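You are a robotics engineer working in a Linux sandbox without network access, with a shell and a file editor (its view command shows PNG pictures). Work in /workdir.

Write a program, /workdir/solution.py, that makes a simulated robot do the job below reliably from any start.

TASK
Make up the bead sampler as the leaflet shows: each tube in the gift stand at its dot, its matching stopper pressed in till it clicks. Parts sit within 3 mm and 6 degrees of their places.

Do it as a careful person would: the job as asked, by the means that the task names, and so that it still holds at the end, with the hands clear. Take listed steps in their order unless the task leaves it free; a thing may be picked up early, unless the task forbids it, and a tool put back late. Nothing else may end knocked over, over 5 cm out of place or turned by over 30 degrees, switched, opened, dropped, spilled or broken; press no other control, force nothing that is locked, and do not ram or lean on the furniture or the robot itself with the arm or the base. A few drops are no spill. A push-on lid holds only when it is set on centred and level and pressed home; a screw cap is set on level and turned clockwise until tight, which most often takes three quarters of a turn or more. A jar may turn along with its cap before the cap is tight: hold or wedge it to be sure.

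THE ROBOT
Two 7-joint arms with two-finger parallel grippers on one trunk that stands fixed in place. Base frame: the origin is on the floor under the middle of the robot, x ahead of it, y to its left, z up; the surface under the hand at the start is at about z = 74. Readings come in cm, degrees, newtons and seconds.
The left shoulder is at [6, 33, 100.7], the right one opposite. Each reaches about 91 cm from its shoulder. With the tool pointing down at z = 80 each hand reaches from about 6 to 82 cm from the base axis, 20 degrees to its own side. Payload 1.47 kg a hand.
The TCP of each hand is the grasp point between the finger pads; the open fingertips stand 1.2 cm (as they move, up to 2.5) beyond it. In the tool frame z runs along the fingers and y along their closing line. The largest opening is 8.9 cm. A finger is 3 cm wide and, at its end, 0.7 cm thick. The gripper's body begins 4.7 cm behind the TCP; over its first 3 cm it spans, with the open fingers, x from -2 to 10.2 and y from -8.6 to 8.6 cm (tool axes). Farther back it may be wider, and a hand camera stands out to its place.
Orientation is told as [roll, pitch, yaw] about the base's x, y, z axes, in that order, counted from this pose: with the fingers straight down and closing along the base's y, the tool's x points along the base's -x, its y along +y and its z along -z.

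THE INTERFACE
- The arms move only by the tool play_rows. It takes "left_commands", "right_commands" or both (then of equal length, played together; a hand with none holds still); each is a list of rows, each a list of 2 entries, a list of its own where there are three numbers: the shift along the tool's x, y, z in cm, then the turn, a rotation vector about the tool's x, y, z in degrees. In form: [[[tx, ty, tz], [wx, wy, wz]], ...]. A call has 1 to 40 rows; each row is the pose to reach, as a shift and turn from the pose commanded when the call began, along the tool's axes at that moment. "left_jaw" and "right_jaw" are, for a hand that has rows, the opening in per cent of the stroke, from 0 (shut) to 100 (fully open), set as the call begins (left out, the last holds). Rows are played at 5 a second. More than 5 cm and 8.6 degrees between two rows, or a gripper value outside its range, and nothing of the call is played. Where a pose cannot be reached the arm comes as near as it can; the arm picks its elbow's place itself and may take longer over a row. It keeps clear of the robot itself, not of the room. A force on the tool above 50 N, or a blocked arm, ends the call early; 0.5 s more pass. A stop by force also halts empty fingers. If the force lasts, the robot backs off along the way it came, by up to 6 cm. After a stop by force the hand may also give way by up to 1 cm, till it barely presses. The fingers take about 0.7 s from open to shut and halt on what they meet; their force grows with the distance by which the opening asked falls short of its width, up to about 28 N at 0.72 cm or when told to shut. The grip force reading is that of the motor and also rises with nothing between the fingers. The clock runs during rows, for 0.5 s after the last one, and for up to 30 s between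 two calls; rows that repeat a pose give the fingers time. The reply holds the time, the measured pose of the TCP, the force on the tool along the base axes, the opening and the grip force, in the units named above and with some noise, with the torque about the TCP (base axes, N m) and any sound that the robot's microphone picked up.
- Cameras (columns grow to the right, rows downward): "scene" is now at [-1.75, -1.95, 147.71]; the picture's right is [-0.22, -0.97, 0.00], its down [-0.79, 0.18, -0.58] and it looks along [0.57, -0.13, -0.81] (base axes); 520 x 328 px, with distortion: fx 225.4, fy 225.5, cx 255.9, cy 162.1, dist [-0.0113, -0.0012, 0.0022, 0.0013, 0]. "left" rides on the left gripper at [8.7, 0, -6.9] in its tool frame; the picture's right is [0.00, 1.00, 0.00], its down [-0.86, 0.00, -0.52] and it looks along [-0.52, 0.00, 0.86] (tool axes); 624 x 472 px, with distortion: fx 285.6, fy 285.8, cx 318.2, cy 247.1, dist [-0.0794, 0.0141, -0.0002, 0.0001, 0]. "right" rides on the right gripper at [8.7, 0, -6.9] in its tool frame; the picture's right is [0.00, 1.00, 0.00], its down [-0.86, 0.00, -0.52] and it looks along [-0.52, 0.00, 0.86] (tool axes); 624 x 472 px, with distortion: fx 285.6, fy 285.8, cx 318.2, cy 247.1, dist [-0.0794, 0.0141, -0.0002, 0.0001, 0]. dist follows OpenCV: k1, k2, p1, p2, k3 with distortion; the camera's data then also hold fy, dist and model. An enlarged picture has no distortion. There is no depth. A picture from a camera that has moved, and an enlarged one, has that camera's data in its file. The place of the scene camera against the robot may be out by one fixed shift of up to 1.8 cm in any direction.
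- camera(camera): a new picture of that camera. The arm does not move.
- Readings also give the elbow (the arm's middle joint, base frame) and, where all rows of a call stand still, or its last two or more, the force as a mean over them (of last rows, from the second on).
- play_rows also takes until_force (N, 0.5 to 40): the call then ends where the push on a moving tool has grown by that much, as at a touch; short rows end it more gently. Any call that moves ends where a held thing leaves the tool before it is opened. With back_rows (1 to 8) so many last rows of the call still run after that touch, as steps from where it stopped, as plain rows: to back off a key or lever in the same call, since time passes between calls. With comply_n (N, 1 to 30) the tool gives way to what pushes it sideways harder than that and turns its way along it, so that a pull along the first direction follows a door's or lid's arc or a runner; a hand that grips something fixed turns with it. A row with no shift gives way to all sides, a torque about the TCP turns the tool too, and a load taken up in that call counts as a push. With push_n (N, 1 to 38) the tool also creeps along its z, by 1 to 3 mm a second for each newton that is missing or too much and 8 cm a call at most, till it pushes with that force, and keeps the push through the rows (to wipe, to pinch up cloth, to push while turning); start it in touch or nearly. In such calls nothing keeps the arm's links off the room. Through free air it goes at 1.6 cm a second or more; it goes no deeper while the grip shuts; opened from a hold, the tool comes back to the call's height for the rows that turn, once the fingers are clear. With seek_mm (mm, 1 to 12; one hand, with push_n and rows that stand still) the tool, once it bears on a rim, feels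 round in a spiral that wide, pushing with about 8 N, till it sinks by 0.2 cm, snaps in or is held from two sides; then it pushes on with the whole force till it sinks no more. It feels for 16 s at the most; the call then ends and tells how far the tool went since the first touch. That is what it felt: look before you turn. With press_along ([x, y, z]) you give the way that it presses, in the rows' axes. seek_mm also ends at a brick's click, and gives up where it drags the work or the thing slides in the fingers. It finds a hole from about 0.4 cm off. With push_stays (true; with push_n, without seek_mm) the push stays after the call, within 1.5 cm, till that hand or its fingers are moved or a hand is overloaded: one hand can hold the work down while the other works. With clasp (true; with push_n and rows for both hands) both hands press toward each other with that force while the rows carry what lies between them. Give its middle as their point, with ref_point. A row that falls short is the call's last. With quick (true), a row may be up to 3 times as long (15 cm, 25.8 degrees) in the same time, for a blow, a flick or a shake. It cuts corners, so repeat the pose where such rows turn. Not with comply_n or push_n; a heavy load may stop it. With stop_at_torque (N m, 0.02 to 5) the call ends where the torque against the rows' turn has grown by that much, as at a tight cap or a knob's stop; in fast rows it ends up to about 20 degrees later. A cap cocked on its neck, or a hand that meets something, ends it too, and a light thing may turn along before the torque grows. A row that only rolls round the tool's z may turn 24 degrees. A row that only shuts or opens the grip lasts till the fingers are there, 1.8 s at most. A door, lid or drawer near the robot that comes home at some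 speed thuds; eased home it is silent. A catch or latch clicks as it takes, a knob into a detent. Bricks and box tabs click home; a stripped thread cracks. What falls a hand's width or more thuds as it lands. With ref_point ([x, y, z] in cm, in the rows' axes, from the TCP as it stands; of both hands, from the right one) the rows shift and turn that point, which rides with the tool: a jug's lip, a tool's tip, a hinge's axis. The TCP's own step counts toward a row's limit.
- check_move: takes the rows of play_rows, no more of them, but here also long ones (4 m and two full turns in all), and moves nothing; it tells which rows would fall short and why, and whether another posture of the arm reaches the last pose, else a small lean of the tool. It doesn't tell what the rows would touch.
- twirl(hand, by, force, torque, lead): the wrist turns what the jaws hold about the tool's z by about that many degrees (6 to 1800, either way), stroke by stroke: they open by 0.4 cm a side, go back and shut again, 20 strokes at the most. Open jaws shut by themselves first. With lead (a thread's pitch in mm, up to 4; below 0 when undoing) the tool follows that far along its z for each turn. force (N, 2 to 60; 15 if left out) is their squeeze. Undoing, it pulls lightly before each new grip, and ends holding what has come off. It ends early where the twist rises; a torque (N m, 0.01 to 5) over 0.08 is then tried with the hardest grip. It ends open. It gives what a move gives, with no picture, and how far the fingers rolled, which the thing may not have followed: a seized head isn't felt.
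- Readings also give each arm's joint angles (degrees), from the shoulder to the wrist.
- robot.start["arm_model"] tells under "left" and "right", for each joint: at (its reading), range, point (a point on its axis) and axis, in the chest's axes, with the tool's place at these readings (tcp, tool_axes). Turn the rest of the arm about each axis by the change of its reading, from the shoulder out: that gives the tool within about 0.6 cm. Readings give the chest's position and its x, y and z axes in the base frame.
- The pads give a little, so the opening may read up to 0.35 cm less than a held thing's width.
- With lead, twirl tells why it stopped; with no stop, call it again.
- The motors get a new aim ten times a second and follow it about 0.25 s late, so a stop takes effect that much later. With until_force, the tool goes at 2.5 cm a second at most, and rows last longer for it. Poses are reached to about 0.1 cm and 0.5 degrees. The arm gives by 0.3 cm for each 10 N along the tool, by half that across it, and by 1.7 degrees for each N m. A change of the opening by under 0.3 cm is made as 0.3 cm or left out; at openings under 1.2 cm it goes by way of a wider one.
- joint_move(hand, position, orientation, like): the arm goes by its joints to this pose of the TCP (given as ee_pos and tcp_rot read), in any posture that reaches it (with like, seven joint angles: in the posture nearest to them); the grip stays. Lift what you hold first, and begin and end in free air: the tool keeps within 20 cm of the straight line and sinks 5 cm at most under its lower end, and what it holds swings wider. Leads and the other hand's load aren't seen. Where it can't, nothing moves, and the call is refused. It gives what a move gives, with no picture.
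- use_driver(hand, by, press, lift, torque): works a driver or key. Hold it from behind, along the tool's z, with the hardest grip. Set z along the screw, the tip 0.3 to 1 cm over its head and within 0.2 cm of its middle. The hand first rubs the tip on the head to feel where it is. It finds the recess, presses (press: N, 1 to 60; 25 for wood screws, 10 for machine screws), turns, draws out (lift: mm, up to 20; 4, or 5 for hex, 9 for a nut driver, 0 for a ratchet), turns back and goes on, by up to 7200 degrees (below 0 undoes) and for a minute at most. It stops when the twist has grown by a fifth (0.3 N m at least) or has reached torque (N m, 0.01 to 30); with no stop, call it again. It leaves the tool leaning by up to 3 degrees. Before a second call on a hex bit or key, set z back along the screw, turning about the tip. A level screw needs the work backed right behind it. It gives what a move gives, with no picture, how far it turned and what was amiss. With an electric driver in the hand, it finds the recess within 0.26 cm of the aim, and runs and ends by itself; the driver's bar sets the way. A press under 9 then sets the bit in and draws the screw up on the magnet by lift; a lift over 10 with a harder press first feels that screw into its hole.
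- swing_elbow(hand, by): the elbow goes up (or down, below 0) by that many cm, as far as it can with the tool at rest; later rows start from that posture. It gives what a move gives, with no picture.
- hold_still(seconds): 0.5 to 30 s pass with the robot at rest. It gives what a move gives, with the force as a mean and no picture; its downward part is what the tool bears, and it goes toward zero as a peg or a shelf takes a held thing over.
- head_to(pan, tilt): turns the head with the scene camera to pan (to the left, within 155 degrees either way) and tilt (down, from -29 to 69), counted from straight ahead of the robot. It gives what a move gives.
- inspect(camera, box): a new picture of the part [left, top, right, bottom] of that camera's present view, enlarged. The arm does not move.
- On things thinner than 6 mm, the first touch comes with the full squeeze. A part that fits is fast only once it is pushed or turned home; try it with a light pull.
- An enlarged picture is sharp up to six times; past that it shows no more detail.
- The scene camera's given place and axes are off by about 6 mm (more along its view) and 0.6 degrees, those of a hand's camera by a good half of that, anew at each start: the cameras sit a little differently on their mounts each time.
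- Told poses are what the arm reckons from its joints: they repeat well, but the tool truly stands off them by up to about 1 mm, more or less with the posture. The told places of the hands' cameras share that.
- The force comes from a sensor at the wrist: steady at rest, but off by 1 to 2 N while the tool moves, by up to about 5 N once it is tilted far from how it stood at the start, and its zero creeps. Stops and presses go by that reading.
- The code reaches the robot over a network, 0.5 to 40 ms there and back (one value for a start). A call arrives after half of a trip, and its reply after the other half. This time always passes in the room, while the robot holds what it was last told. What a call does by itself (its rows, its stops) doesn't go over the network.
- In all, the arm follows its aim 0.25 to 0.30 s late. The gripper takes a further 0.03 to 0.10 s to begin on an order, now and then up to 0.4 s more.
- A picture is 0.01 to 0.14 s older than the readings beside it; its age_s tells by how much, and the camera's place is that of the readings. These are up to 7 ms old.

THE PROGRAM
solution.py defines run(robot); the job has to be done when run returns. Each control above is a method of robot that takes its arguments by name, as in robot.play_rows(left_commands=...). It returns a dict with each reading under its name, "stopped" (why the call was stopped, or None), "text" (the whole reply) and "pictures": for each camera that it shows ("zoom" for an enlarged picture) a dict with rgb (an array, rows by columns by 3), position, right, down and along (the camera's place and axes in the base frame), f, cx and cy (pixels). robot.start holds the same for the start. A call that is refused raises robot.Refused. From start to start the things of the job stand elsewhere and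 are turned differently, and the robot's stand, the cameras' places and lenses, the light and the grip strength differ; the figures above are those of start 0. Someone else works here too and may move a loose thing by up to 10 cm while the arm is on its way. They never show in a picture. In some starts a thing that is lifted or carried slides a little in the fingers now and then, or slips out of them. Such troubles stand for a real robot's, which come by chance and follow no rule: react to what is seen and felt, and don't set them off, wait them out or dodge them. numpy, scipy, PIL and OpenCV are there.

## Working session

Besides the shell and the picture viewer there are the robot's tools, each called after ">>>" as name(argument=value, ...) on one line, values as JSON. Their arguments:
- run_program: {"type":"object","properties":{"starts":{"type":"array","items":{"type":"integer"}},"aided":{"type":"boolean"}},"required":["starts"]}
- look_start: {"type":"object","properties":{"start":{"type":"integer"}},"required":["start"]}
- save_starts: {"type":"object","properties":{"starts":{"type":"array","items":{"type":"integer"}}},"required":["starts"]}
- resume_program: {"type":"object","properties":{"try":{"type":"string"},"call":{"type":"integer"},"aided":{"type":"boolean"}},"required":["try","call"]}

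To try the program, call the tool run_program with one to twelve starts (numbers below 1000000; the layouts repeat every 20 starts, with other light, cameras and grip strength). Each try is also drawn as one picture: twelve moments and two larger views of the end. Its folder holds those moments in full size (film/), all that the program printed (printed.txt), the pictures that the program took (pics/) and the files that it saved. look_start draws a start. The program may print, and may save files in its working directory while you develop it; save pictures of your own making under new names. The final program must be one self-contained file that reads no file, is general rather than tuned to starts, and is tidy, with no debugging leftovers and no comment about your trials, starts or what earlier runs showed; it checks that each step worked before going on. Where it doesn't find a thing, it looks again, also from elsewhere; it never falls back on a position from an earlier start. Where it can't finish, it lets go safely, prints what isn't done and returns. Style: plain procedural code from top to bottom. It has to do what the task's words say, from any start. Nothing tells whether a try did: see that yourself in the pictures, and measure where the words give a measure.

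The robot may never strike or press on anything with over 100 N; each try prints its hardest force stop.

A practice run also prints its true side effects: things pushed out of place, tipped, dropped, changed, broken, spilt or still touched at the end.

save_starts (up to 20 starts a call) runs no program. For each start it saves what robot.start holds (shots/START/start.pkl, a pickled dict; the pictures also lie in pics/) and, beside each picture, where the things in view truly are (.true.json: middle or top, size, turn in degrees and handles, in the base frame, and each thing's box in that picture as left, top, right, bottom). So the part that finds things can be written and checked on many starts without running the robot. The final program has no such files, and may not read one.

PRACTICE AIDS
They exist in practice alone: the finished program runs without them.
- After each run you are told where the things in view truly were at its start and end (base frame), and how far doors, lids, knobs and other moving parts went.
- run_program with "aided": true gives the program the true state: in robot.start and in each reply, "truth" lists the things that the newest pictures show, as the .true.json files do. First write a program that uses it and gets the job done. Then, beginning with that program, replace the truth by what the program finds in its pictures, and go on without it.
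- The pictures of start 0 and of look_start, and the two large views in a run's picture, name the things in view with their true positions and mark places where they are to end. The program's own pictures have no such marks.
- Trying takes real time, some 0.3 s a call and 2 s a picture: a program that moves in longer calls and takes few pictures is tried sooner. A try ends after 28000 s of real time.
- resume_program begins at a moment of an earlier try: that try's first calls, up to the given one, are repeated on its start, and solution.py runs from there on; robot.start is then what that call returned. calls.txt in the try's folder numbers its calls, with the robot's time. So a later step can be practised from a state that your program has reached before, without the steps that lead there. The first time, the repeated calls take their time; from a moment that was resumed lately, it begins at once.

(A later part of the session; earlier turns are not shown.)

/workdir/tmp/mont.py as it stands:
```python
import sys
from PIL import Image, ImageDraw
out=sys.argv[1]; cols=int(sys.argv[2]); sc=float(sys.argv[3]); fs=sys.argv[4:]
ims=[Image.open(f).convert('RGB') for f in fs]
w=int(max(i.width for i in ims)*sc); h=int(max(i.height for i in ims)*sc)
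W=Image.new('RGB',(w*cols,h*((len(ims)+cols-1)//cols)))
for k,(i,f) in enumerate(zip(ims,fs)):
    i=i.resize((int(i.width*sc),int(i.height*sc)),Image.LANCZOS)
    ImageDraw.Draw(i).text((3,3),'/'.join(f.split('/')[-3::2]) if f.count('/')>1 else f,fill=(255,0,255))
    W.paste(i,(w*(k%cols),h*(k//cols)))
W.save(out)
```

```bash
cd /workdir && cat src/d_plan.py
```

```text
# ---------------------------------------------------------------- planning

def box_points(xs, ys, zs, pitch):
    sides = [np.linspace(a, b, int(abs(b - a) / pitch) + 2) for a, b in (xs, ys, zs)]
    return np.stack(np.meshgrid(*sides), -1).reshape(-1, 3)


def hand_points(gap):
    """Points on the fingers, and on the rest of the hand and wrist, in the tool frame."""
    inner = gap / 2
    pad = np.vstack([box_points((-1.5, 1.5), (inner, inner + 0.7), (-1.5, 2.5), 0.75),
                     box_points((-0.8, 0.8), (inner + 1.35, inner + 1.35), (-1.5, 1.6), 0.8)])
    rest = [box_points((-1.3, 1.3), (inner + out, inner + out), (back, back), 0.9)
            for out, back in ((0.7, -1.6), (1.7, -1.8), (2.8, -2.8), (4.0, -3.5), (5.2, -4.2))]
    rest += [box_points((-2.1, 2.1), (0, 5.3), (-4.7, -4.7), 1.1),
             box_points((-3.0, 3.0), (0, 5.3), (-12, -8), 2.0),
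             box_points((-5.7, -5.7), (0, 1.5), (-12.5, -8.4), 1.5),
             box_points((7.3, 9.5), (0, 1.5), (-7.4, -6.2), 1.2),
             box_points((11.0, 11.0), (0, 1.5), (-10, -8.2), 1.5),
             box_points((-5.0, 5.0), (0, 5.0), (-30, -17), 5.0)]
    return [np.vstack([half, half * (1, -1, 1)]) for half in (pad, np.vstack(rest))]


def prisms(without):
    """All that stands on the table, as rows of x, y, yaw, half length, half width, rounding, top."""
    board, stand = state["board"], state["stand"]
    rows = [(*placed(board, (*holder, 0))[:2], board[2], 2.0, 2.0, 0, HOLDER_Z) for holder in HOLDERS]
    rows.append((*stand, 3.9, 11.5, 0, DOT_Z))
    rows.append((*placed(stand, (HOLE_X, 0, 0))[:2], stand[2], 2.0, 11.5, 0, STAND_Z))
    for key, part in state["parts"].items():
        if key != without:
            half, radius, axis = HALF[part["kind"]], WIDTH[part["kind"]] / 2, part["axis"]
            level = np.hypot(axis[0], axis[1])
            rows.append((*part["centre"][:2], np.degrees(np.arctan2(axis[1], axis[0])), half * level, 0, radius,
                         part["centre"][2] + half * abs(axis[2]) + radius * level))
    return np.array(rows)


def prism_distance(points, rows):
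    offset = points[:, None, :2] - rows[:, :2]
    cos, sin = np.cos(np.radians(rows[:, 2])), np.sin(np.radians(rows[:, 2]))
    along = abs(offset[..., 0] * cos + offset[..., 1] * sin) - rows[:, 3]
    across = abs(offset[..., 1] * cos - offset[..., 0] * sin) - rows[:, 4]
    beside = np.hypot(along.clip(0), across.clip(0)) + np.maximum(along, across).clip(None, 0) - rows[:, 5]
    above = points[:, None, 2] - rows[:, 6]
    return (np.hypot(beside.clip(0), above.clip(0)) + np.maximum(beside, above).clip(None, 0)).min()


def clearance(pose, points, rows):
    """How far the hand stays from all things; the fingertips may come close to table and board."""
    axes = tool_axes(*pose[1:])
    fingers, rest = (pose[0] + cloud @ axes.T for cloud in points)
    every = np.vstack([fingers, rest])
    floors = np.array([(*state["board"], *BOARD_HALF, 0, BOARD_Z), (0, 0, 0, 500, 500, 0, TABLE_Z)])
    own, height = own_place(state["leaflet"], every), every[:, 2] - TABLE_Z
    leaflet = np.max([LEAFLET_SLOPE * height - own[:, 0], abs(own[:, 1]) - LEAFLET_HALF, height - LEAFLET_HEIGHT], 0)
    wall = WALL_ASIDE + every[:, 1] - state["board"][1]
    return min(prism_distance(every, rows), 6 * prism_distance(fingers, floors),
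               prism_distance(rest, floors) - 0.3, leaflet.min() - 1.0, wall.min())


def arm_posture(hand, pose):
    """The arm's stretch and the angles of its three wrist joints at a pose, with the elbow up."""
    axes = tool_axes(*pose[1:])
    flange = pose[0] - FLANGE_BACK * axes[:, 2] - shoulder(hand)
    wrist = flange
    for _ in range(3):
        stretch = np.linalg.norm(wrist)
        cos = np.clip((stretch ** 2 + FOREARM ** 2 - UPPER_ARM ** 2) / (2 * stretch * FOREARM), -1, 1)
        azimuth, dip = np.degrees([np.arctan2(wrist[1], wrist[0]), np.arcsin(wrist[2] / stretch) - np.arccos(cos)])
        forearm, under = direction(azimuth + np.zeros(2), dip - FOREARM_KINK - np.array([0, 90])) @ axes
        wrist = flange - WRIST_OFFSET * axes[:, :2] @ unit(forearm[:2])
    roll = np.arccos(np.clip(under[2] / np.hypot(*forearm[:2]), -1, 1))
    return np.linalg.norm(wrist), *np.degrees([roll, np.arccos(forearm[2]), abs(np.arctan2(forearm[1], forearm[0]))])


def strain(hand, pose):
    """0 for an easy pose, more towards the limits of the arm and towards a straight wrist; None if beyond."""
    stretch, roll, bend, twist = arm_posture(hand, pose)
    wound = abs(SIDE[hand] * (pose[1] - bearing(hand, pose[0])) - 180)
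    if not 15 < stretch < 63.3 or roll > 105 or not 14 < bend < 125 or twist > 160 or wound > 170:
        return None
    return max(0.0, stretch - 59) / 4 + max(0.0, twist - 130) / 30 + max(0.0, 22 - bend) / 8 + max(0.0, roll - 75) / 30


def pose_cost(hand, pose, points, rows):
    """What speaks against working at this pose; None if it will not do."""
    strains = [strain(hand, pose), strain(hand, raised(pose, max(0.0, CLEAR_Z + 6 - pose[0][2])))]
    room = -1 if None in strains else clearance(pose, points, rows)
    if room < 0.25:
        return None
    failures = sum(np.linalg.norm(pose[0] - failed[0]) < 2.5 and np.hypot(pose[1] - failed[1], pose[2] - failed[2]) < 25
                   for failed in state["failed"])
    return max(strains) + 4 * max(0.0, 1.1 - room) + failures


def headings(hand, step=15):
    return SIDE[hand] * np.arange(-30.0, 331.0, step)


def held_as(pose, centre, axis):
    """A part's place in the hand: its centre's x and z, and its axis's angle from the tool's -z to its x."""
    axes = tool_axes(*pose[1:])
    inside, along = axes.T @ (centre - pose[0]), axes.T @ axis
    return np.array([inside[0], inside[2], np.degrees(np.arctan2(along[0], -along[2]))])


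def pose_for(hold, centre, heading, tip=0.0):
    """The tool pose that puts a held part's centre there, its axis tipped that far from upright."""
    lean = hold[2] - tip
    return centre - tool_axes(heading, lean) @ (hold[0], 0.0, hold[1]), heading, lean


def open_gap(kind):
    return WIDTH[kind] + 1.3


def grip_point(part):
    return part["centre"] + GRIP_AT[part["kind"]] * part["axis"]


def eye_at(hand, pose):
    return pose[0] + tool_axes(*pose[1:]) @ state["lens"][hand][0]


def grasps(hand, part, lean):
    """The clear grasps of a part at one lean, as (cost, pose), the best first."""
    kind, axis = part["kind"], part["axis"]
    options = headings(hand)
    if abs(axis[2]) < 0.995:
        options = np.degrees(np.arctan2(axis[1], axis[0])) + np.arange(-540.0, 541.0, 180.0)
    points, rows = hand_points(open_gap(kind)), prisms((kind, part["colour"]))
    found = []
    for heading in options:
        for across, depth, extra in PAD_SPOTS[kind]:
            pose = grip_point(part) - tool_axes(heading, lean) @ (across, 0.0, depth), heading, lean
            if strain(hand, pose) is None:
                break
            cost = pose_cost(hand, pose, points, rows)
            if cost is not None:
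                hidden = prism_distance(np.linspace(eye_at(hand, pose), grip_point(part), 12), rows) < 0.8
                found.append((cost + extra + hidden + abs(SIDE[hand] * heading - 80) / 600, pose))
                if cost < 0.3:
                    break
    return sorted(found, key=lambda option: option[0])


def placings(hand, part, hold, centre, tip=0.0):
    """The clear poses that put a held part at the centre, as (cost, pose), the best first."""
    points, rows = hand_points(WIDTH[part["kind"]] + 0.9), prisms((part["kind"], part["colour"]))
    if part["kind"] == "stopper":
        rows = rows[(np.linalg.norm(rows[:, :2] - centre[:2], axis=1) > 0.6) | (rows[:, 6] < MOUTH_Z - 1)]
    found = []
    for heading in headings(hand):
        pose = pose_for(hold, centre, heading, tip)
        cost = pose_cost(hand, pose, points, rows)
        if cost is not None:
            found.append((cost + abs(SIDE[hand] * heading - 90) / 300, pose))
    return sorted(found, key=lambda option: option[0])


def seat_of(part):
    """Where the part's centre has to end."""
    return placed(state["stand"], (HOLE_X, ROW[state["order"].index(part["colour"])], SEAT_Z[part["kind"]]))


def hang_of(part):
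    return 0.0 if not part else 7.5 if part["kind"] == "tube" else 4.0


def nearer_hand(point):
    return "left" if point[1] > state["board"][1] else "right"


def first_that_works(plans, part):
    """The cheapest (cost, hand, grasp, placing) whose whole way the robot can follow."""
    for _, hand, grasp, placing in sorted(plans, key=lambda plan: plan[0])[:25]:
        take_turn(hand)
        if can_follow(hand, route(hand, tool_pose(hand), grasp) + route(hand, grasp, placing, hang_of(part))):
            return hand, grasp, placing
    return None


def plan_to_seat(part):
    """A hand, a grasp and a placing that bring the part straight to its seat, or None."""
    plans = []
    for lean in sorted(LEANS, key=abs):
        for hand in SIDE:
            extra = abs(lean) / 12 + (hand != nearer_hand(part["centre"]))
            if plans and extra > min(plan[0] for plan in plans) + 1.5:
                continue
            for grasp_cost, grasp in grasps(hand, part, lean)[:3]:
                hold = held_as(grasp, part["centre"], part["axis"])
                if LEANS[0] - 1 < hold[2] < LEANS[-1] + 1:
                    for cost, placing in placings(hand, part, hold, seat_of(part))[:2]:
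                        plans.append((extra + grasp_cost + cost + abs(hold[2]) / 12
                                      + abs(placing[1] - grasp[1]) / 300, hand, grasp, placing))
    return first_that_works(plans, part)


def free_places(hand):
    """Spots on the board with room all round, those in front of the stand on this hand's side first."""
    grid = placed(state["board"], box_points((-10.5, 10.5), (-29, 29), (BOARD_Z, BOARD_Z), 3.0)[::2])
    rows, handy = prisms(None), placed(state["board"], (-6.0, SIDE[hand] * 15.0, BOARD_Z))
    room = np.array([min(6.0, prism_distance(spot[None], rows)) for spot in grid])
    order = np.argsort(np.linalg.norm(grid - handy, axis=1) - 6 * room)
    return [grid[k] for k in order if room[k] > 3.0][:8]


def resting(part, spot, tip):
    """The centre of a part that touches the spot, its axis tipped that far from upright."""
    cos, sin = np.cos(np.radians(tip)), abs(np.sin(np.radians(tip)))
    return spot + UP * max(radius * sin - height * cos for height, radius, *_ in RIMS[part["kind"]])


def set_downs(hand, part, hold, tips):
    """Clear poses that set a held part down on the board at one of these tips, as (cost, pose), the best first."""
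    found = []
    for spot in free_places(hand):
        for tip in tips:
            tip += 360 * round((hold[2] - tip) / 360)
            for drop in (0.0, 0.25, 0.5) if LEANS[0] - 4 < hold[2] - tip < LEANS[-1] + 4 else ():
                options = placings(hand, part, hold, resting(part, spot, tip) + drop * UP, tip)
                found += [(cost + 3 * drop + abs(pose[2]) / 40, pose) for cost, pose in options[:2]]
                if options:
                    break
        if len(found) >= 4:
            break
    return sorted(found, key=lambda option: option[0])


def plan_to_turn(part):
    """A hand, a grasp and a placing that leave the part handier: stood up or else laid down on the board."""
    for tips in [(TOPPLING, -TOPPLING)] if part["axis"][2] < -0.7 else [(0.0,), (90.0, -90.0)]:
        for hand in sorted(SIDE, key=lambda hand: hand != nearer_hand(part["centre"])):
            plans = []
            for lean in LEANS:
                for grasp_cost, grasp in grasps(hand, part, lean)[:1]:
                    hold = held_as(grasp, part["centre"], part["axis"])
                    plans += [(grasp_cost + cost + abs(lean) / 40, hand, grasp, placing)
                              for cost, placing in set_downs(hand, part, hold, tips)[:2]]
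            plan = first_that_works(plans, part)
            if plan:
                return plan
    raise Trouble("no hand has a clear way to it")
```

```bash
cd /workdir && cat src/e_work.py
```

```text
# ---------------------------------------------------------------- finding things

def viewpoint(hand, target, height, heading, aside=0.0):
    """A clear pose, at about that heading, from which the hand's camera sees the target."""
    points, rows = hand_points(STROKE), prisms(None)
    inward = np.r_[unit((shoulder(hand) - target)[:2]), 0.3]
    for back in range(0, 40, 2):
        for lean in (0.0, 10.0, 20.0, 30.0):
            for turned in sorted(headings(hand), key=lambda option: abs(option - heading))[:9]:
                position = np.r_[target[:2], height] + back * inward + turn("z", turned) @ (-2.0, aside, 0.0)
                effort = strain(hand, (position, turned, lean))
                if effort is not None and effort < 0.8 and clearance((position, turned, lean), points, rows) > 1.0:
                    return position, turned, lean
    raise Trouble(f"the {hand} hand has no place to look from")


def look_over(hand, looks):
    """Wide views from high over the hand's half of the table."""
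    views = []
    for ahead, aside, heading in looks:
        target = placed(state["board"], (ahead, SIDE[hand] * aside, 0))
        travel(hand, viewpoint(hand, target, 101.0, SIDE[hand] * heading), gap=STROKE)
        views.append(look(hand))
    return views


def find_workplace():
    """Finds the board and the leaflet with the head's camera."""
    for pan, tilt in ((None, None), (0, 55), (-20, 55), (20, 55), (0, 45)):
        if pan is not None:
            call("head_to", pan=pan, tilt=tilt)
        view = look("scene")
        board, clearness = find_board([view], (55.0, 0.0, 0.0), (9.0, 9.0, 6.0))
        if clearness > 0.25:
            state["board"] = state["stand"] = board
            state["leaflet"], _ = find_leaflet(view, board)
            return
    raise Trouble("the board is not to be seen")


def survey(hand):
    """Looks over the hand's half of the board and round the stand, and checks its camera on the way."""
    views = look_over(hand, SURVEY)
    take_white(views, state["board"])
    find_stand(views)
    position = np.r_[state["stand"][:2], 94.0]
    for _ in range(25):
        effort = strain(hand, (position, SIDE[hand] * 90.0, 0.0))
        if effort is None or effort > 0.5:
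            position[:2] += unit((shoulder(hand) - position)[:2])
    for heading in (170.0, 90.0, 10.0):
        travel(hand, (position, SIDE[hand] * heading, 0.0))
        views.append(look(hand))
    calibrate(hand, views[-3:])
    for view in views:
        view["position"], view["axes"] = mount_corrected(*view["told"], state["mount"][hand])
    return views


def find_everything():
    """Finds the board, the stand and the parts; it looks again where that fails."""
    for last in (False, False, True):
        try:
            for hand in SIDE:
                park(hand)
            find_workplace()
            views = survey("left") + survey("right")
            break
        except Trouble as trouble:
            if last:
                raise
            print(f"Looking again: {trouble}.")
    state["board"], _ = find_board(views, state["board"], (1.5, 1.5, 1.0))
    for kind in ("stopper", "tube"):
        for colour in COLOURS:
            note(kind, colour, search_views(views, kind, colour))


def note(kind, colour, part):
    """Keeps where a part is, or that this is not known."""
    state["parts"].pop((kind, colour), None)
    if part:
        state["parts"][kind, colour] = part


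def at_seat(kind, colour):
    part = {"kind": kind, "colour": colour, "axis": UP}
    return {**part, "centre": seat_of(part)}


def look_at_stand(hand):
    """Finds the stand anew, and the parts in it with it; gives the views."""
    views = []
    for looks in (((-4, 0, 15), (-4, 7, 45)), ((-8, -10, 20), (-8, 16, 30)), ((2, 0, 15), (-14, 0, 15))):
        for ahead, aside, heading in looks:
            target = state["stand"] + (ahead, SIDE[hand] * aside, 0)
            travel(hand, viewpoint(hand, target, 99.0, SIDE[hand] * heading), hang=hang_of(state["held"]))
            views.append(look(hand))
        try:
            find_stand(views[-4:])
        except Trouble:
            continue
        for key in state["done"]:
            note(*key, at_seat(*key))
        return views
    raise Trouble("the gift stand is not to be seen")


def look_into(part):
    """Takes two close views of a part's last known place; gives the part as it is seen there, or None."""
    hand, centre = nearer_hand(part["centre"]), part["centre"]
    views = []
    for aside in (6.0, -6.0):
        travel(hand, viewpoint(hand, centre, 91.0, SIDE[hand] * 60.0, aside), gap=STROKE)
        views.append(look_closely(hand, centre, HALF[part["kind"]] + 2.2))
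    seen = refit(views, part, 0.4, 0.3, 8.0)
    if merit(seen) < 0.95 and not is_at_seat(seen):
        seen = max(seen, identify(views, part["kind"], part["colour"], centre, 0.8, 9.0), key=merit)
    seen = refit(views, seen, 0.08, 0.08, 3.0)
    return seen if merit(seen) > 0.6 else None


def is_at_seat(part):
    return np.linalg.norm(part["centre"] - seat_of(part)) < 0.7 and part["axis"][2] > 0.95


def wide_views(around):
    """Ever wider searches: round that point, then over the board, then over the table."""
    if around is not None:
        hand = nearer_hand(around)
        views = []
        for aside, heading in ((7.0, 30.0), (-7.0, 30.0), (0.0, 120.0)):
            travel(hand, viewpoint(hand, around, 100.0, SIDE[hand] * heading, aside), gap=STROKE)
            views.append(look(hand))
        yield views
    for looks in (SURVEY, WIDER_SURVEY):
        for hand in sorted(SIDE, key=lambda hand: hand != state["busy"]):
            yield look_over(hand, looks)


def locate(kind, colour):
    """The part as two close views show it; if it is not where it was, it is searched for."""
    last = state["parts"].get((kind, colour))
    part = last and look_into(last)
    state["false"] = []
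    if not part:
        note(kind, colour, None)
        for views in wide_views(last and last["centre"]):
            for _ in range(3):
                guess = search_views(views, kind, colour)
                part = guess and look_into(guess)
                if part or not guess:
                    break
                state["false"].append(guess["centre"])
            if part:
                break
    note(kind, colour, part)
    return part


# ---------------------------------------------------------------- handling the parts

def ends_of(part):
    return [part["centre"] + end * HALF[part["kind"]] * part["axis"] for end in (-1, 1)]


def holds(hand, part):
    return -0.6 < read(hand, "finger_gap") - WIDTH[part["kind"]] < 0.4


def in_hand(hand):
    """The held part where it is expected to be now."""
    position, axes = tool_frame(hand)
    hold = state["held"]["hold"]
    return {**state["held"], "centre": position + axes @ (hold[0], 0.0, hold[1]), "axis": axes @ held_axis(hold[2])}


def pick_up(hand, part, grasp):
    """Takes the part, checking from above and between the fingers that it is still there."""
    kind = part["kind"]
    travel(hand, raised(grasp, 6.0), gap=open_gap(kind) + 1.0)
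    seen = refit([look_closely(hand, ends_of(part), 2.4)], part, 0.2, 0.02, 1.0)
    shift = seen["centre"] - part["centre"]
    if merit(seen) < 0.5 or np.linalg.norm(shift) > 0.6:
        raise Trouble("it is no longer where it was")
    grasp = grasp[0] + shift, grasp[1], grasp[2]
    move(hand, raised(grasp, 5.0), gap=open_gap(kind))
    if lower(hand, grasp, 3.0, 0.5) and read(hand, "ee_pos")[2] > grasp[0][2] + 0.3:
        raise Trouble("the hand touched something on its way down")
    hold = held_as(tool_pose(hand), seen["centre"], seen["axis"])
    between_fingers = fit_hold(look_closely(hand, ends_of(seen), 2.0), part, hold)
    if (between_fingers["outline"] < 0.5 and between_fingers["tint"] < 0.1
            or distance_across(grip_point(between_fingers), [grip_point(seen)]) > 0.6):
        raise Trouble("it is not between the fingers")
    set_fingers(hand, 0.0)
    if not holds(hand, part):
        raise Trouble("the fingers missed it")
    state["held"] = {**part, "hold": hold}


def check_hold(hand, view):
    """Notes where the view shows the held part in the hand."""
    seen = fit_hold(view, state["held"], state["held"]["hold"])
    if not holds(hand, seen) or seen["outline"] < 0.5:
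        raise Trouble("it is not in the fingers as it was")
    state["held"]["hold"] = held_as(tool_pose(hand), seen["centre"], seen["axis"])


def pose_to_aim_from(hand, placing, opening):
    """A pose over the placing from which the camera sees the opening past the held part."""
    part, hold = state["held"], state["held"]["hold"]
    centre = opening.copy()
    centre[2] = MOUTH_Z + HALF[part["kind"]] + (1.6 if part["kind"] == "tube" else 3.1)
    towards_camera = -direction(placing[1], 0.0)
    for extra in (0.0, 10.0, 20.0):
        position, heading, lean = pose_for(hold, centre, placing[1], -extra)
        axes = tool_axes(heading, lean)
        eye = eye_at(hand, (position, heading, lean))
        ends = centre + np.outer((-1, 1), HALF[part["kind"]] * axes @ held_axis(hold[2]))
        shadows = eye + (ends - eye) * (opening[2] - eye[2]) / (ends[:, 2:] - eye[2])
        shift = max(0.0, 3.2 + ((shadows - opening) @ towards_camera).max())
        pose = position - 0.9 * shift * towards_camera, heading, lean
        if strain(hand, pose) is not None:
            return pose
    raise Trouble("the hand cannot reach a place to aim from")


def see_opening(view, part, stand_is_fresh):
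    """Where the part's centre has to go, as the view shows its hole or its tube; or None."""
    seat = seat_of(part)
    if part["kind"] == "stopper":
        tube = refit([view], at_seat("tube", part["colour"]), 0.25, 0.01)
        found = tube["centre"] if tube["outline"] > 0.45 and (stand_is_fresh or tube["tint"] > 0.08) else None
    else:
        dot = placed(state["stand"], (DOT_X, ROW[state["order"].index(part["colour"])], DOT_Z))
        tint = sample(colour_map(view, "stopper", part["colour"]), project(view, dot + 0.3 * circle(8)[0])).mean()
        found = fit_hole(view, np.r_[seat[:2], STAND_Z]) if stand_is_fresh or tint > 0.3 else None
    if found is None or distance_across(found, [seat]) > 0.9:
        return None
    return np.r_[found[:2], seat[2]]


def take_aim(hand, placing):
    """The pose that seats the held part, from one picture that shows both the part and its opening."""
    part = state["held"]
    for stand_is_fresh in (False, True):
        if stand_is_fresh:
            look_at_stand(hand)
            options = placings(hand, part, part["hold"], seat_of(part))
            placing = next((pose for _, pose in options[:6] if can_follow(hand, [raised(pose, 9.0), pose])), placing)
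        opening = np.r_[seat_of(part)[:2], STAND_Z if part["kind"] == "tube" else MOUTH_Z]
        travel(hand, pose_to_aim_from(hand, placing, opening), hang=hang_of(part))
        view = look_closely(hand, ends_of(in_hand(hand)) + list(opening + 2.5 * circle(4)[0]), 1.6)
        check_hold(hand, view)
        seat = see_opening(view, part, stand_is_fresh)
        if seat is not None:
            return pose_for(part["hold"], seat, placing[1])
    raise Trouble("its opening is not to be seen")


def feed_in(hand, placing):
    """Lowers the held part into its opening; where it lands on the rim, the hand aims again."""
    depth = STAND_Z - HOLE_FLOOR_Z if state["held"]["kind"] == "tube" else 0.9
    for length, azimuth in NUDGES:
        placing = take_aim(hand, placing)
        goal = placing[0] + length * direction(azimuth, 0.0), placing[1], placing[2]
        move(hand, raised(goal, read(hand, "ee_pos")[2] - goal[0][2]), raised(goal, depth + 1.0))
        move(hand, raised(goal, depth + 0.4))
        unloaded = read(hand, "wrist_force")
        touched = lower(hand, raised(goal, -0.45), 3.0)
        if not holds(hand, state["held"]):
            raise Trouble("it slipped out")
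        if touched and read(hand, "ee_pos")[2] - goal[0][2] < 0.6 * depth:
            return unloaded
        move(hand, raised(tool_pose(hand), depth + 1.5))
    raise Trouble("it does not go into its opening")


def press(hand, force, unloaded):
    """Presses straight down and tells whether the stopper clicked.

    The arm springs sideways as the load comes off, so that is done in steps that keep the hand over the tube."""
    start, axes = tool_frame(hand)
    reply = play(hand, STILL * 8, push_n=float(np.clip(force + unloaded[2], 5, 38)), comply_n=1,
                 press_along=(axes.T @ -UP).tolist())
    for _ in range(9):
        load = read(hand, "wrist_force") - unloaded
        if load[2] < 2.5:
            break
        shift = (start - read(hand, "ee_pos") + 0.04 * load).clip(-0.5, 0.5)
        shift[2] = min(load[2], max(4.0, load[2] / 2.5)) / 16
        play(hand, [[(axes.T @ shift).tolist(), [0, 0, 0]]] * 2)
    return "snap" in reply["text"]


def let_go(hand):
    """Opens the fingers a little and lifts them off the part."""
    part, state["held"] = in_hand(hand), None
    note(part["kind"], part["colour"], part)
    set_fingers(hand, WIDTH[part["kind"]] + 0.9)
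    move(hand, raised(tool_pose(hand), 6.0))


def seat_part(hand, placing):
    """Puts the held part into its seat and looks whether it sits there."""
    key = state["held"]["kind"], state["held"]["colour"]
    unloaded = feed_in(hand, placing)
    clicked = key[0] == "stopper" and press(hand, 23.0, unloaded)
    let_go(hand)
    if clicked:
        state["clicked"].add(key)
    part = at_seat(*key)
    note(*key, part)
    seen = refit([look_closely(hand, ends_of(part), 2.4)], part, 0.2, 0.05)
    if seen["outline"] < 0.5 or not is_at_seat(seen):
        raise Trouble("it is not seen in its seat")
    if clicked or key[0] == "tube":
        state["done"].add(key)


def press_with_fingertips(part):
    """Presses a stopper that sits loose in its tube with the shut fingers."""
    key, top = (part["kind"], part["colour"]), part["centre"] + HALF["stopper"] * UP
    points, rows = hand_points(0.0), prisms(key)
    options = []
    for hand in SIDE:
        for lean in (0.0, 10.0, 20.0, 30.0):
            for heading in headings(hand):
                pose = top - tool_axes(heading, lean) @ (-1.2 * (lean > 0), 0.0, 2.45), heading, lean
                cost = pose_cost(hand, pose, points, rows)
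                if cost is not None:
                    options.append((cost + lean / 8 + (hand != state["busy"]) + abs(abs(heading) - 90) / 300, hand, pose, pose))
    plan = first_that_works(options, None)
    if not plan:
        raise Trouble("no hand has a clear way to press it")
    hand, pose, _ = plan
    travel(hand, raised(pose, 4.0), gap=0.0)
    move(hand, raised(pose, 1.0))
    unloaded = read(hand, "wrist_force")
    clicked = lower(hand, raised(pose, -0.8), 3.0) and press(hand, 31.0, unloaded)
    move(hand, raised(tool_pose(hand), 5.0))
    if not clicked:
        raise Trouble("it did not click")
    state["clicked"].add(key)


def set_down(hand, placing):
    """Lowers the held part till it touches, and lets go of it."""
    part = state["held"]
    tip, centre = part["hold"][2] - placing[2], placing[0] + tool_axes(*placing[1:]) @ (part["hold"][0], 0.0, part["hold"][1])
    travel(hand, raised(placing, 3.0), hang=hang_of(part))
    check_hold(hand, look_closely(hand, ends_of(in_hand(hand)), 2.0))
    placing = pose_for(part["hold"], centre, placing[1], tip)
    move(hand, raised(placing, 1.2))
    lower(hand, raised(placing, -1.0), 2.5)
    let_go(hand)


def recover():
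    """After trouble: notes a part that was lost, takes the hand clear, and sets down a part that it holds."""
    hand, part = state["busy"], state["held"]
    if hand is None:
        return
    if part and not holds(hand, part):
        lost, state["held"] = in_hand(hand), None
        if distance_across(lost["centre"], [seat_of(part)]) < 2.0:
            lost = at_seat(part["kind"], part["colour"])
        else:
            lost["centre"][2] = floor_under(lost["centre"]) + HALF[part["kind"]]
        note(part["kind"], part["colour"], lost)
    attempt(lift, hand, CLEAR_Z + max(3.0, hang_of(state["held"])))
    park(hand)
    if state["held"]:
        for tips in ((0.0,), (90.0, -90.0, 180.0)):
            for _, placing in set_downs(hand, part, part["hold"], tips):
                if can_follow(hand, route(hand, tool_pose(hand), placing, hang_of(part))):
                    set_down(hand, placing)
                    return
        raise Trouble("there is no place to set it down")


def work_on(kind, colour):
    """Brings one part to its seat, by as many steps and attempts as that takes."""
    key = kind, colour
    for _ in range(10):
        poses = []
        try:
            if state["held"]:
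                recover()
            part = locate(kind, colour)
            if not part:
                print(f"The {colour} {kind} is not to be found.")
                return
            if is_at_seat(part):
                if kind == "stopper" and key not in state["clicked"]:
                    press_with_fingertips(part)
                state["done"].add(key)
            else:
                state["clicked"].discard(key)
                plan = plan_to_seat(part)
                hand, *poses = plan or plan_to_turn(part)
                pick_up(hand, part, poses[0])
                (seat_part if plan else set_down)(hand, poses[1])
            if key in state["done"]:
                return
        except Trouble as trouble:
            print(f"The {colour} {kind}: {trouble}.")
            state["failed"] += poses if state["held"] else poses[:1]
            attempt(recover)


def attempt(step, *arguments):
    """Runs a step whose failure must not end the job."""
    try:
        step(*arguments)
    except Trouble as trouble:
        print(f"Trouble: {trouble}.")


def check_work():
    """Looks at the stand; a stopper that is not seen on its tube counts as not done."""
    views = look_at_stand(state["busy"] or "right")
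    for colour in COLOURS:
        key = "stopper", colour
        if key in state["done"]:
            part = at_seat(*key)
            seen = refit(showing(views, part["centre"]) or views, part, 0.2, 0.1)
            if merit(seen) < 0.5 or not is_at_seat(seen):
                print(f"The {colour} stopper is not seen in its place.")
                state["done"].discard(key)


def run(robot):
    state.update(robot=robot, reading=robot.start, busy=None, held=None, parts={}, false=[], failed=[], done=set(), clicked=set(),
                 white={}, lens={}, mount={camera: np.zeros(6) for camera in ("scene", *SIDE)})
    for hand in SIDE:
        position, axes = tool_frame(hand)
        picture = robot.start["pictures"][hand]
        state["lens"][hand] = (axes.T @ (picture["position"] - position),
                               np.array([picture[name] for name in ("right", "down", "along")]) @ axes)
    try:
        find_everything()
        for _ in range(2):
            for colour in reversed(state["order"]):
                if ("tube", colour) not in state["done"]:
                    work_on("tube", colour)
            for colour in state["order"]:
                if ("tube", colour) in state["done"] and ("stopper", colour) not in state["done"]:
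                    work_on("stopper", colour)
            check_work()
            if len(state["done"]) == 2 * len(COLOURS):
                break
    except Trouble as trouble:
        print(f"Giving up: {trouble}.")
    if state["held"]:
        attempt(recover)
    if state["busy"]:
        attempt(park, state["busy"])
    missing = [f"{colour} {kind}" for kind in HALF for colour in COLOURS if (kind, colour) not in state["done"]]
    print("Not done: " + ", ".join(missing) + "." if missing else "The bead sampler is made up.")
```

```bash
cd /workdir && cat src/z_dev.py && cat tmp/rep.py tmp/pic.py tmp/brief.sh tmp/t14.py tmp/mkres.py tmp/jx.py tmp/ed.py; ls runs | tail -20
```

```text
# ---- DEV
import time as _t, pickle as _p, traceback as _tb
np.set_printoptions(precision=2, suppress=True, linewidth=200)
_N=[0]; _LOG=[]; _J=[]
def _d(x):
    if isinstance(x,dict) and 'kind' in x: return f"{x['colour']} {x['kind']} {x['centre']} ax{x['axis']} o{x.get('outline',0):.2f} t{x.get('tint',0):.2f} m{merit(x) if 'tint' in x else 0:.2f}"
    if isinstance(x,tuple): return '('+', '.join(_d(y) for y in x)+')'
    if isinstance(x,float): return '%.2f'%x
    return str(x)
_call=call
def call(name,**a):
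    r=_call(name,**a); _N[0]+=1
    h='left' if 'left_commands' in a or a.get('hand')=='left' else 'right'
    if name in('play_rows','joint_move'): _J.append('#%d %s %s n%d %s j%s e%s F%s g%.2f'%(_N[0],name[:5],h,len(a.get(h+'_commands',[])),_d(tool_pose(h)),np.round(read(h,'joint angles')),np.round(read(h,'elbow')),read(h,'wrist_force'),read(h,'finger_gap')))
    if name=='check_move': _J.append('#%d check %s'%(_N[0],r['text'][:300].replace('\n',' ')))
    if r.get('stopped') and 'until_force' not in a: print('      #%d stop'%_N[0],name,r['stopped'])
    if 'heard' in r.get('text','') : print('      #%d'%_N[0],r['text'][r['text'].index('heard'):][:60].replace('\n',' '))
    return r
_mv=make_view
def make_view(camera,picture):
    v=_mv(camera,picture); v['n']=_N[0]
    _LOG.append(dict(n=_N[0],hand=camera,frame=v.get('tool'),gap=float(read(camera,'finger_gap')) if camera in SIDE else 0,by=[f.name for f in _tb.extract_stack()[-5:-1]],
        state={k:_p.loads(_p.dumps(state[k])) for k in state if k not in('robot','reading')}))
    return v
def _wrap(name,show):
    f=globals()[name]
    def g(*a,**k):
        t=_t.process_time(); r=f(*a,**k); s=show(r,*a)
        if s is not None: print('  #%d %.0fs %s'%(_N[0],state['reading']['time'],name),s,'[%.1f]'%(_t.process_time()-t))
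        return r
    globals()[name]=g
import sys as _s
_wrap('find_workplace',lambda r:(state['board'],state['leaflet']))
_wrap('find_stand',lambda r,v:(state['stand'],''.join(c[0] for c in state['order'])))
_wrap('calibrate',lambda r,h,v:(state['mount'][h],state['stand']))
_wrap('search_views',lambda r,*a:_d(r))
_wrap('look_into',lambda r,*a:_d(r))
_wrap('refit',lambda r,*a:_s._getframe(3).f_code.co_name+' '+_d(r) if _s._getframe(3).f_code.co_name in('pick_up','see_opening','seat_part','check_work') else None)
_wrap('fit_hold',lambda r,v,p,h:f"{h} -> {held_as(tool_pose(v['camera']),r['centre'],r['axis'])} y{(r['centre']-v['tool'][0])@v['tool'][1][:,1]:.2f} o{r['outline']:.2f}")
_wrap('see_opening',lambda r,v,p,f:_d(None if r is None else r-seat_of(p)))
_wrap('plan_to_seat',lambda r,p:_d(r))
_wrap('plan_to_turn',lambda r,p:_d(r))
_wrap('lower',lambda r,h,g,*a:f"{r} {read(h,'ee_pos')-g[0]} F{read(h,'wrist_force')}")
_wrap('press',lambda r,h,*a:f"{r} {read(h,'ee_pos')} F{read(h,'wrist_force')}")
_A=[]
def _rec(name):
    f=globals()[name]
    def g(v,*a):
        r=f(v,*a); _A.append((name,_s._getframe(1).f_code.co_name,[x['n'] for x in v] if isinstance(v,list) else v['n'],a,r)); return r
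    globals()[name]=g
for _n in('refit','fit_hold','fit_hole'): _rec(_n)
import resource as _res
_run=run
def run(robot):
    try: _run(robot)
    except Exception: print(_tb.format_exc()); raise
    finally: _p.dump(_LOG,open('log.pkl','wb')); _p.dump(_A,open('fits.pkl','wb')); open('joints.txt','w').write('\n'.join(_J))
    print('cpu %.0f mem %d'%(_t.process_time(),_res.getrusage(0).ru_maxrss/1000)); print(' '*3000)
_move=move
def move(hand,*goals,**k):
    a=tool_pose(hand); j=read(hand,'joint angles')
    try: return _move(hand,*goals,**k)
    except Trouble:
        print('      #%d MOVE'%_N[0],_d(a),j,'->',[_d(g) for g in goals],'got',_d(tool_pose(hand)),read(hand,'tcp_rot'),read(hand,'joint angles'),read(hand,'elbow'),state['reading'].get('text','')[:200].split('time')[0]); raise
from off import *
from pic import files
_C={}
def get(run,n):
    if run not in _C: _C[run]={l['n']:l for l in files(run)}
    l=_C[run][n]; reset(); st.update(l['state']); st['reading']={}
    return view({**l,'file':l['file'][:-4]})
def d(x): return f"{x['colour']} {x['kind']} {x['centre']} ax{x['axis']} o{x.get('outline',0):.2f} t{x.get('tint',0):.2f} m{S.merit(x) if 'tint' in x else 0:.2f}"
def outline(v,p):
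    ring,_=S.circle(28); fr,_=S.own_frames(v,p['centre'][None],p['axis'][None])
    return draw(v,np.vstack([p['centre']+(r*ring+h*S.UP)@fr[0] for h,r,*_ in S.RIMS[p['kind']]]))
# pic.py run:call ... -> montage of the pictures taken in those calls
import sys,glob,pickle,subprocess,os
def files(run):
    L=pickle.load(open(f'/workdir/runs/{run}/log.pkl','rb'))
    F=[f for f in sorted(glob.glob(f'/workdir/runs/{run}/pics/*.png')) if not os.path.basename(f).startswith('000')]
    F.sort(key=lambda f:int(os.path.basename(f).split('_')[0]))
    assert len(F)==len(L),(len(F),len(L))
    for l,f in zip(L,F): l['file']=f
    return L
if __name__=='__main__':
    fs=[]
    for a in sys.argv[3:]:
        run,ns=a.split(':'); L={l['n']:l['file'] for l in files(run)}
        fs+=[L[int(n)] for n in ns.split(',')]
    subprocess.run(['python3','/workdir/tmp/mont.py','/workdir/tmp/a.png',sys.argv[1],sys.argv[2]]+fs)
for d in "$@"; do echo "== $d rim:$(grep -c 'lower True.* [23]\.[0-9 ]*\] F' $d/printed.txt)"; grep -v '^ *$' $d/printed.txt | grep -v '^ ' | cut -c1-170 | uniq -c | head -14; done
from rep import *
import sys
C=[]
for run in sorted(os.path.basename(r) for r in glob.glob('/workdir/runs/020_*')):
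    A=pickle.load(open(f'/workdir/runs/{run}/fits.pkl','rb')); prev=None;k=0
    for name,by,n,a,r in A:
        if name=='fit_hold' and by=='pick_up': prev=a[1];k=0
        if name=='fit_hold' and by=='check_hold' and r['kind']=='tube' and k<2:
            k+=1; v=get(run,n); C.append((v,dict(st),a[0],prev))
base=S.RIMS['tube']
def test(tag):
    rows=[]
    for v,s,part,prev in C:
        st.update(s); r=S.fit_hold(v,part,prev); p,X=v['tool']
        al=X.T@r['axis']; c=X.T@(r['centre']-p); c0=np.array([prev[0],0,prev[1]]); a0=S.held_axis(prev[2])
        across=np.cross(a0,(0,1,0)); foot=c-3.75*al-(c0-3.75*a0); top=c+3.75*al-(c0+3.75*a0)
        rows.append((foot@across,top@across,-foot@a0,np.degrees(np.arctan2(al[0],-al[2]))-prev[2],r['outline']))
    a=np.array(rows); print(tag,'mean',a.mean(0),'sd',a.std(0),'worst',a[:,0].min().round(2),a[:,0].max().round(2))
test('base')
for foot in ((-3.75,1.06),(-3.65,1.06),(-3.55,1.0)):
  for bead in (None,(-3.55,0.92),(-3.5,0.85),(-3.45,0.8)):
    S.RIMS['tube']=base[:4]+((*foot,-90,0),)+(((*bead,-90,0),) if bead else ())
    S.BODIES['tube']=((bead[0] if bead else -3.55,2.0,bead[1] if bead else .92),)
    test((foot,bead))
# mkres.py run call 'code' -> solution.py that resumes with the state logged at/before that call
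import sys,pickle,base64,zlib,json,subprocess,numpy as np
run,n,code=sys.argv[1],int(sys.argv[2]),sys.argv[3]
L=pickle.load(open(f'/workdir/runs/{run}/log.pkl','rb'))
before=[l for l in L if l['n']<=n]; after=[l for l in L if l['n']>n]
l=after[0] if len(sys.argv)>4 and after else before[-1]
st=l['state']; print('state of',l['n'],st['busy'],st['held'] and st['held']['colour'],len(st['done']))
s0=pickle.load(open(f"/workdir/shots/{int(run.split('start')[1].split('_')[0])%20}/start.pkl",'rb'))
pics={h:{**{k:v for k,v in json.load(open(f'/workdir/runs/{run}/pics/000_{h}.json')).items() if k in('f','cx','cy')},'rgb':np.zeros(s0['pictures'][h]['rgb'].shape,np.uint8)} for h in('left','right')}
blob=base64.b64encode(zlib.compress(pickle.dumps((st,s0['arm_model'],pics)))).decode()
open('/workdir/tmp/res.py','w').write(f'''
import base64,zlib
def _run(robot):
    st,am,pics=_p.loads(zlib.decompress(base64.b64decode("{blob}")))
    state.update(st); state.update(robot=robot,reading=dict(robot.start)); robot.start['arm_model']=am; robot.start['pictures']=pics; _N[0]={n}
'''+''.join('    '+x+'\n' for x in code.split('\n')))
subprocess.run('sh /workdir/build.sh tmp/res.py',shell=True)
import re,sys,numpy as np
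for f in sys.argv[1:]:
    J=[];E=[]
    for l in open(f+'/joints.txt'):
        m=re.search(r'j\[(.*?)\] e\[(.*?)\]',l)
        if m: J.append(np.array(m[1].split(),float)); E.append(np.array(m[2].split(),float))
    J=np.array(J);E=np.array(E); print(f[-8:],'|j3|',abs(J[:,2]).max(),'|j5|',abs(J[:,4]).max(),'j6min',J[:,5].min(),'|j7|',abs(J[:,6]).max(),'elbow y',E[:,1].min(),'z',E[:,2].min(), 'checks failed',sum('check' in l and 'every row' not in l for l in open(f+'/joints.txt')))
def sub(f,a,b):
    s=open(f).read(); assert a in s,(f,a); open(f,'w').write(s.replace(a,b))
def cut(f,a,b,new):
    s=open(f).read(); i=s.index(a); j=s.index(b,i) if b else len(s); open(f,'w').write(s[:i]+new+s[j:])
019_start106
019_start108
019_start110
019_start111
019_start112
019_start113
019_start114
019_start116
019_start117
020_start104
020_start105
020_start106
020_start111
020_start114
021_start112
021_start113
021_start115
021_start116
021_start117
021_start118
```

```bash
cd /workdir && sh tmp/brief.sh runs/021_start115 runs/021_start113 | cut -c1-260 | head -120
```

```text
== runs/021_start115 rim:14
      1 The yellow tube: the right hand stopped: stopped in row 11 (right hand): the held thing left the tool; the commanded pose is now the measured one.
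      1 The yellow tube: the right hand stopped: stopped in row 4 (right hand): the held thing left the tool; the commanded pose is now the measured one.
      1 The yellow tube: it does not go into its opening.
      1 The bead sampler is made up.
      1 cpu 58 mem 458
== runs/021_start113 rim:1
      1 The yellow stopper: the right hand stopped: stopped in row 9 (right hand): the held thing left the tool; the commanded pose is now the measured one.
      1 The yellow stopper: it is not between the fingers.
      1 The yellow stopper: the right hand stopped: stopped in row 8 (right hand): the held thing left the tool; the commanded pose is now the measured one.
      1 The yellow stopper: the right hand stopped: stopped in row 2 (right hand): the held thing left the tool; the commanded pose is now the measured one.
      1 Trouble: the right hand stopped: stopped in row 3 (right hand): the held thing left the tool; the commanded pose is now the measured one.
      1 The yellow stopper: the right hand stopped: stopped in row 9 (right hand): the held thing left the tool; the commanded pose is now the measured one.
      1 Not done: yellow stopper.
      1 cpu 175 mem 503
```

```bash
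cd /workdir && grep -n -i 'yellow' runs/021_start115/printed.txt | head -3; awk '/yellow tube/ && !f {f=1} f' runs/021_start115/printed.txt | sed -n '1,400p' | awk '{n=substr($1,2)+0} n>=110 && n<=260 || /^The/' | cut -c1-200 | head -90
```

```text
8:  #33 58s search_views yellow stopper [ 57.96 -32.67  76.24] ax[0. 0. 1.] o0.90 t0.95 m1.18 [0.3]
13:  #33 58s search_views yellow tube [47.5   4.7  78.99] ax[0. 0. 1.] o0.81 t0.24 m0.91 [0.4]
34:  #81 144s look_into yellow tube [47.53  4.77 78.95] ax[0. 0. 1.] o0.83 t0.65 m1.54 [0.4]
The yellow tube: the right hand stopped: stopped in row 11 (right hand): the held thing left the tool; the commanded pose is now the measured one.
  #112 206s plan_to_turn (right, ([67.8  -8.84 77.9 ], -150.84, 0.00), ([ 47.12 -18.32  77.91], -90.00, -0.29)) [0.8]
  #114 211s refit pick_up yellow tube [ 65.68 -10.1   76.3 ] ax[0.87 0.49 0.  ] o0.65 t0.57 m1.02 [0.1]
  #116 215s lower False [-0.02  0.04 -0.04] F[ 0.2 -0.1 -0.2] [0.0]
  #117 215s fit_hold [-2.4   1.58 89.77] -> [-2.32  1.46 90.18] y-0.03 o0.83 [0.2]
      #119 stop play_rows stopped in row 4 (right hand): the held thing left the tool; the commanded pose is now the measured one
      #119 MOVE ([67.75 -8.89 77.9 ], -150.80, -0.10) [ 10.6  51.9  16.2  72.9 -15.   57.4  -0.2] -> ['([67.75 -8.89 94.5 ], -150.80, -0.10)', '([ 47.12 -18.32  94.5 ], -90.00, -0.29)', '([ 47.12 -18.
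The yellow tube: the right hand stopped: stopped in row 4 (right hand): the held thing left the tool; the commanded pose is now the measured one.
  #125 230s look_into yellow tube [67.8  -8.4  76.36] ax[0.84 0.54 0.03] o0.63 t0.48 m0.91 [1.3]
  #125 230s plan_to_seat None [0.2]
  #128 239s plan_to_turn (right, ([69.87 -7.06 78.53], -147.09, 15.00), ([ 49.07 -24.09  78.39], -75.00, 13.18)) [0.8]
  #130 243s refit pick_up yellow tube [67.83 -8.44 76.38] ax[0.84 0.54 0.01] o0.71 t0.50 m1.09 [0.1]
  #132 247s lower False [ 0.04  0.02 -0.08] F[-0.1  0.  -0.6] [0.0]
  #133 247s fit_hold [ -2.96   1.37 104.18] -> [ -2.95   1.4  104.78] y-0.04 o0.78 [0.2]
  #136 254s fit_hold [ -2.96   1.37 104.18] -> [ -2.91   1.45 104.82] y-0.07 o0.75 [0.2]
  #138 257s lower True [0.06 0.01 1.  ] F[-0.1 -0.4 -0.4] [0.0]
  #144 264s look_into yellow tube [ 49.87 -26.65  76.32] ax[-0.26  0.97 -0.  ] o0.64 t0.54 m0.97 [0.4]
  #145 264s plan_to_seat (right, ([ 49.07 -23.7   78.3 ], -74.96, -35.00), ([ 56.99 -10.35  82.8 ], -240.00, 55.13)) [0.6]
  #147 267s refit pick_up yellow tube [ 49.83 -26.75  76.33] ax[-0.26  0.97  0.01] o0.68 t0.45 m0.98 [0.1]
  #149 271s lower False [ 0.02 -0.06  0.01] F[ 0.2  0.1 -0.2] [0.0]
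  #150 271s fit_hold [-1.32  3.34 54.51] -> [-1.    3.79 45.83] y-0.00 o0.87 [0.2]
  #154 281s fit_hold [-1.32  3.34 54.51] -> [-0.78  3.92 45.25] y0.01 o0.95 [0.2]
  #154 281s see_opening None [0.0]
  #159 292s find_stand (array([ 57.52, -12.08,  -0.09]), 'roygb') [0.4]
  #166 300s fit_hold [-0.78  3.92 45.25] -> [-0.68  4.07 41.46] y-0.04 o0.95 [0.2]
  #166 300s see_opening [ 0.18 -0.06  0.  ] [0.0]
  #169 304s lower True [ 0.12 -0.    3.18] F[0.2 0.3 0.1] [0.0]
  #172 307s fit_hold [-0.68  4.07 41.46] -> [-0.66  4.13 40.64] y-0.01 o0.95 [0.2]
  #172 307s see_opening [ 0.2  -0.06  0.  ] [0.0]
  #175 311s lower True [0.   0.05 3.18] F[-0.1  0.2  0. ] [0.0]
  #178 313s fit_hold [-0.66  4.13 40.64] -> [-0.6   4.2  38.63] y-0.03 o0.95 [0.2]
  #178 313s see_opening [ 0.15 -0.03  0.  ] [0.0]
  #181 317s lower True [ 0.01 -0.01  3.14] F[0.2 0.4 0.3] [0.0]
  #184 320s fit_hold [-0.6   4.2  38.63] -> [-0.58  4.24 38.35] y-0.04 o0.95 [0.2]
  #184 320s see_opening [0.13 0.01 0.  ] [0.0]
  #187 324s lower True [0.   0.07 3.13] F[-0.2  0.3  0.3] [0.0]
  #190 327s fit_hold [-0.58  4.24 38.35] -> [-0.52  4.05 37.56] y-0.03 o0.95 [0.2]
  #190 327s see_opening [0.15 0.01 0.  ] [0.0]
  #193 331s lower True [ 0.03 -0.01  3.29] F[ 0.3 -0.3  0.6] [0.0]
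  #196 334s fit_hold [-0.52  4.05 37.56] -> [-0.52  4.07 37.66] y0.00 o0.95 [0.2]
  #196 334s see_opening [ 0.15 -0.03  0.  ] [0.0]
  #199 338s lower True [ 0.   -0.06  3.31] F[ 0.4 -0.4  0.2] [0.0]
  #202 340s fit_hold [-0.52  4.07 37.66] -> [-0.49  4.05 37.7 ] y-0.03 o0.95 [0.2]
  #202 340s see_opening [ 0.14 -0.03  0.  ] [0.0]
  #205 344s lower True [-0.01  0.04  3.35] F[0.5 0.  0. ] [0.0]
  #208 347s fit_hold [-0.49  4.05 37.7 ] -> [-0.43  4.12 36.16] y0.02 o0.95 [0.2]
  #208 347s see_opening [ 0.16 -0.07  0.  ] [0.0]
  #211 351s lower True [0.02 0.   3.3 ] F[0.4 0.2 0.6] [0.0]
  #214 353s fit_hold [-0.43  4.12 36.16] -> [-0.41  4.18 34.92] y0.01 o0.96 [0.2]
  #214 353s see_opening [ 0.16 -0.04  0.  ] [0.0]
  #217 357s lower True [ 0.02 -0.02  3.25] F[ 0.5  0.1 -0.1] [0.0]
  #220 360s fit_hold [-0.41  4.18 34.92] -> [-0.44  4.16 34.89] y-0.02 o0.96 [0.2]
  #220 360s see_opening [ 0.13 -0.02  0.  ] [0.0]
  #223 364s lower True [0.03 0.02 3.25] F[ 0.  -0.3  0.3] [0.0]
  #226 367s fit_hold [-0.44  4.16 34.89] -> [-0.41  4.07 35.19] y-0.02 o0.96 [0.2]
  #226 367s see_opening [ 0.16 -0.03  0.  ] [0.0]
  #229 370s lower True [-0.03  0.03  3.34] F[ 0.1 -0.1  0.6] [0.0]
  #232 373s fit_hold [-0.41  4.07 35.19] -> [-0.42  4.07 35.14] y-0.02 o0.96 [0.2]
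  #232 373s see_opening [ 0.15 -0.04  0.  ] [0.0]
  #235 377s lower True [ 0.02 -0.01  3.4 ] F[0.  0.2 0.2] [0.0]
  #238 380s fit_hold [-0.42  4.07 35.14] -> [-0.44  4.11 35.15] y-0.03 o0.96 [0.2]
  #238 380s see_opening [ 0.15 -0.01  0.  ] [0.0]
  #241 384s lower True [ 0.04 -0.02  3.31] F[0.5 0.  0.4] [0.0]
  #244 386s fit_hold [-0.44  4.11 35.15] -> [-0.41  4.05 35.11] y-0.02 o0.96 [0.2]
  #244 386s see_opening [ 0.13 -0.03  0.  ] [0.0]
  #247 390s lower True [0.05 0.01 3.32] F[ 0.8  0.  -0.3] [0.0]
The yellow tube: it does not go into its opening.
  #254 401s fit_hold [-0.41  4.05 35.11] -> [-0.84  3.94 40.43] y-0.10 o0.94 [0.2]
  #256 404s lower True [0.04 0.01 1.2 ] F[ 0.4 -0.3  0.2] [0.0]
The bead sampler is made up.
```

```bash
cd /workdir && PYTHONPATH=tmp python3 tmp/pic.py 3 0.8 021_start115:150,154,166
```

```text
(no output)
```

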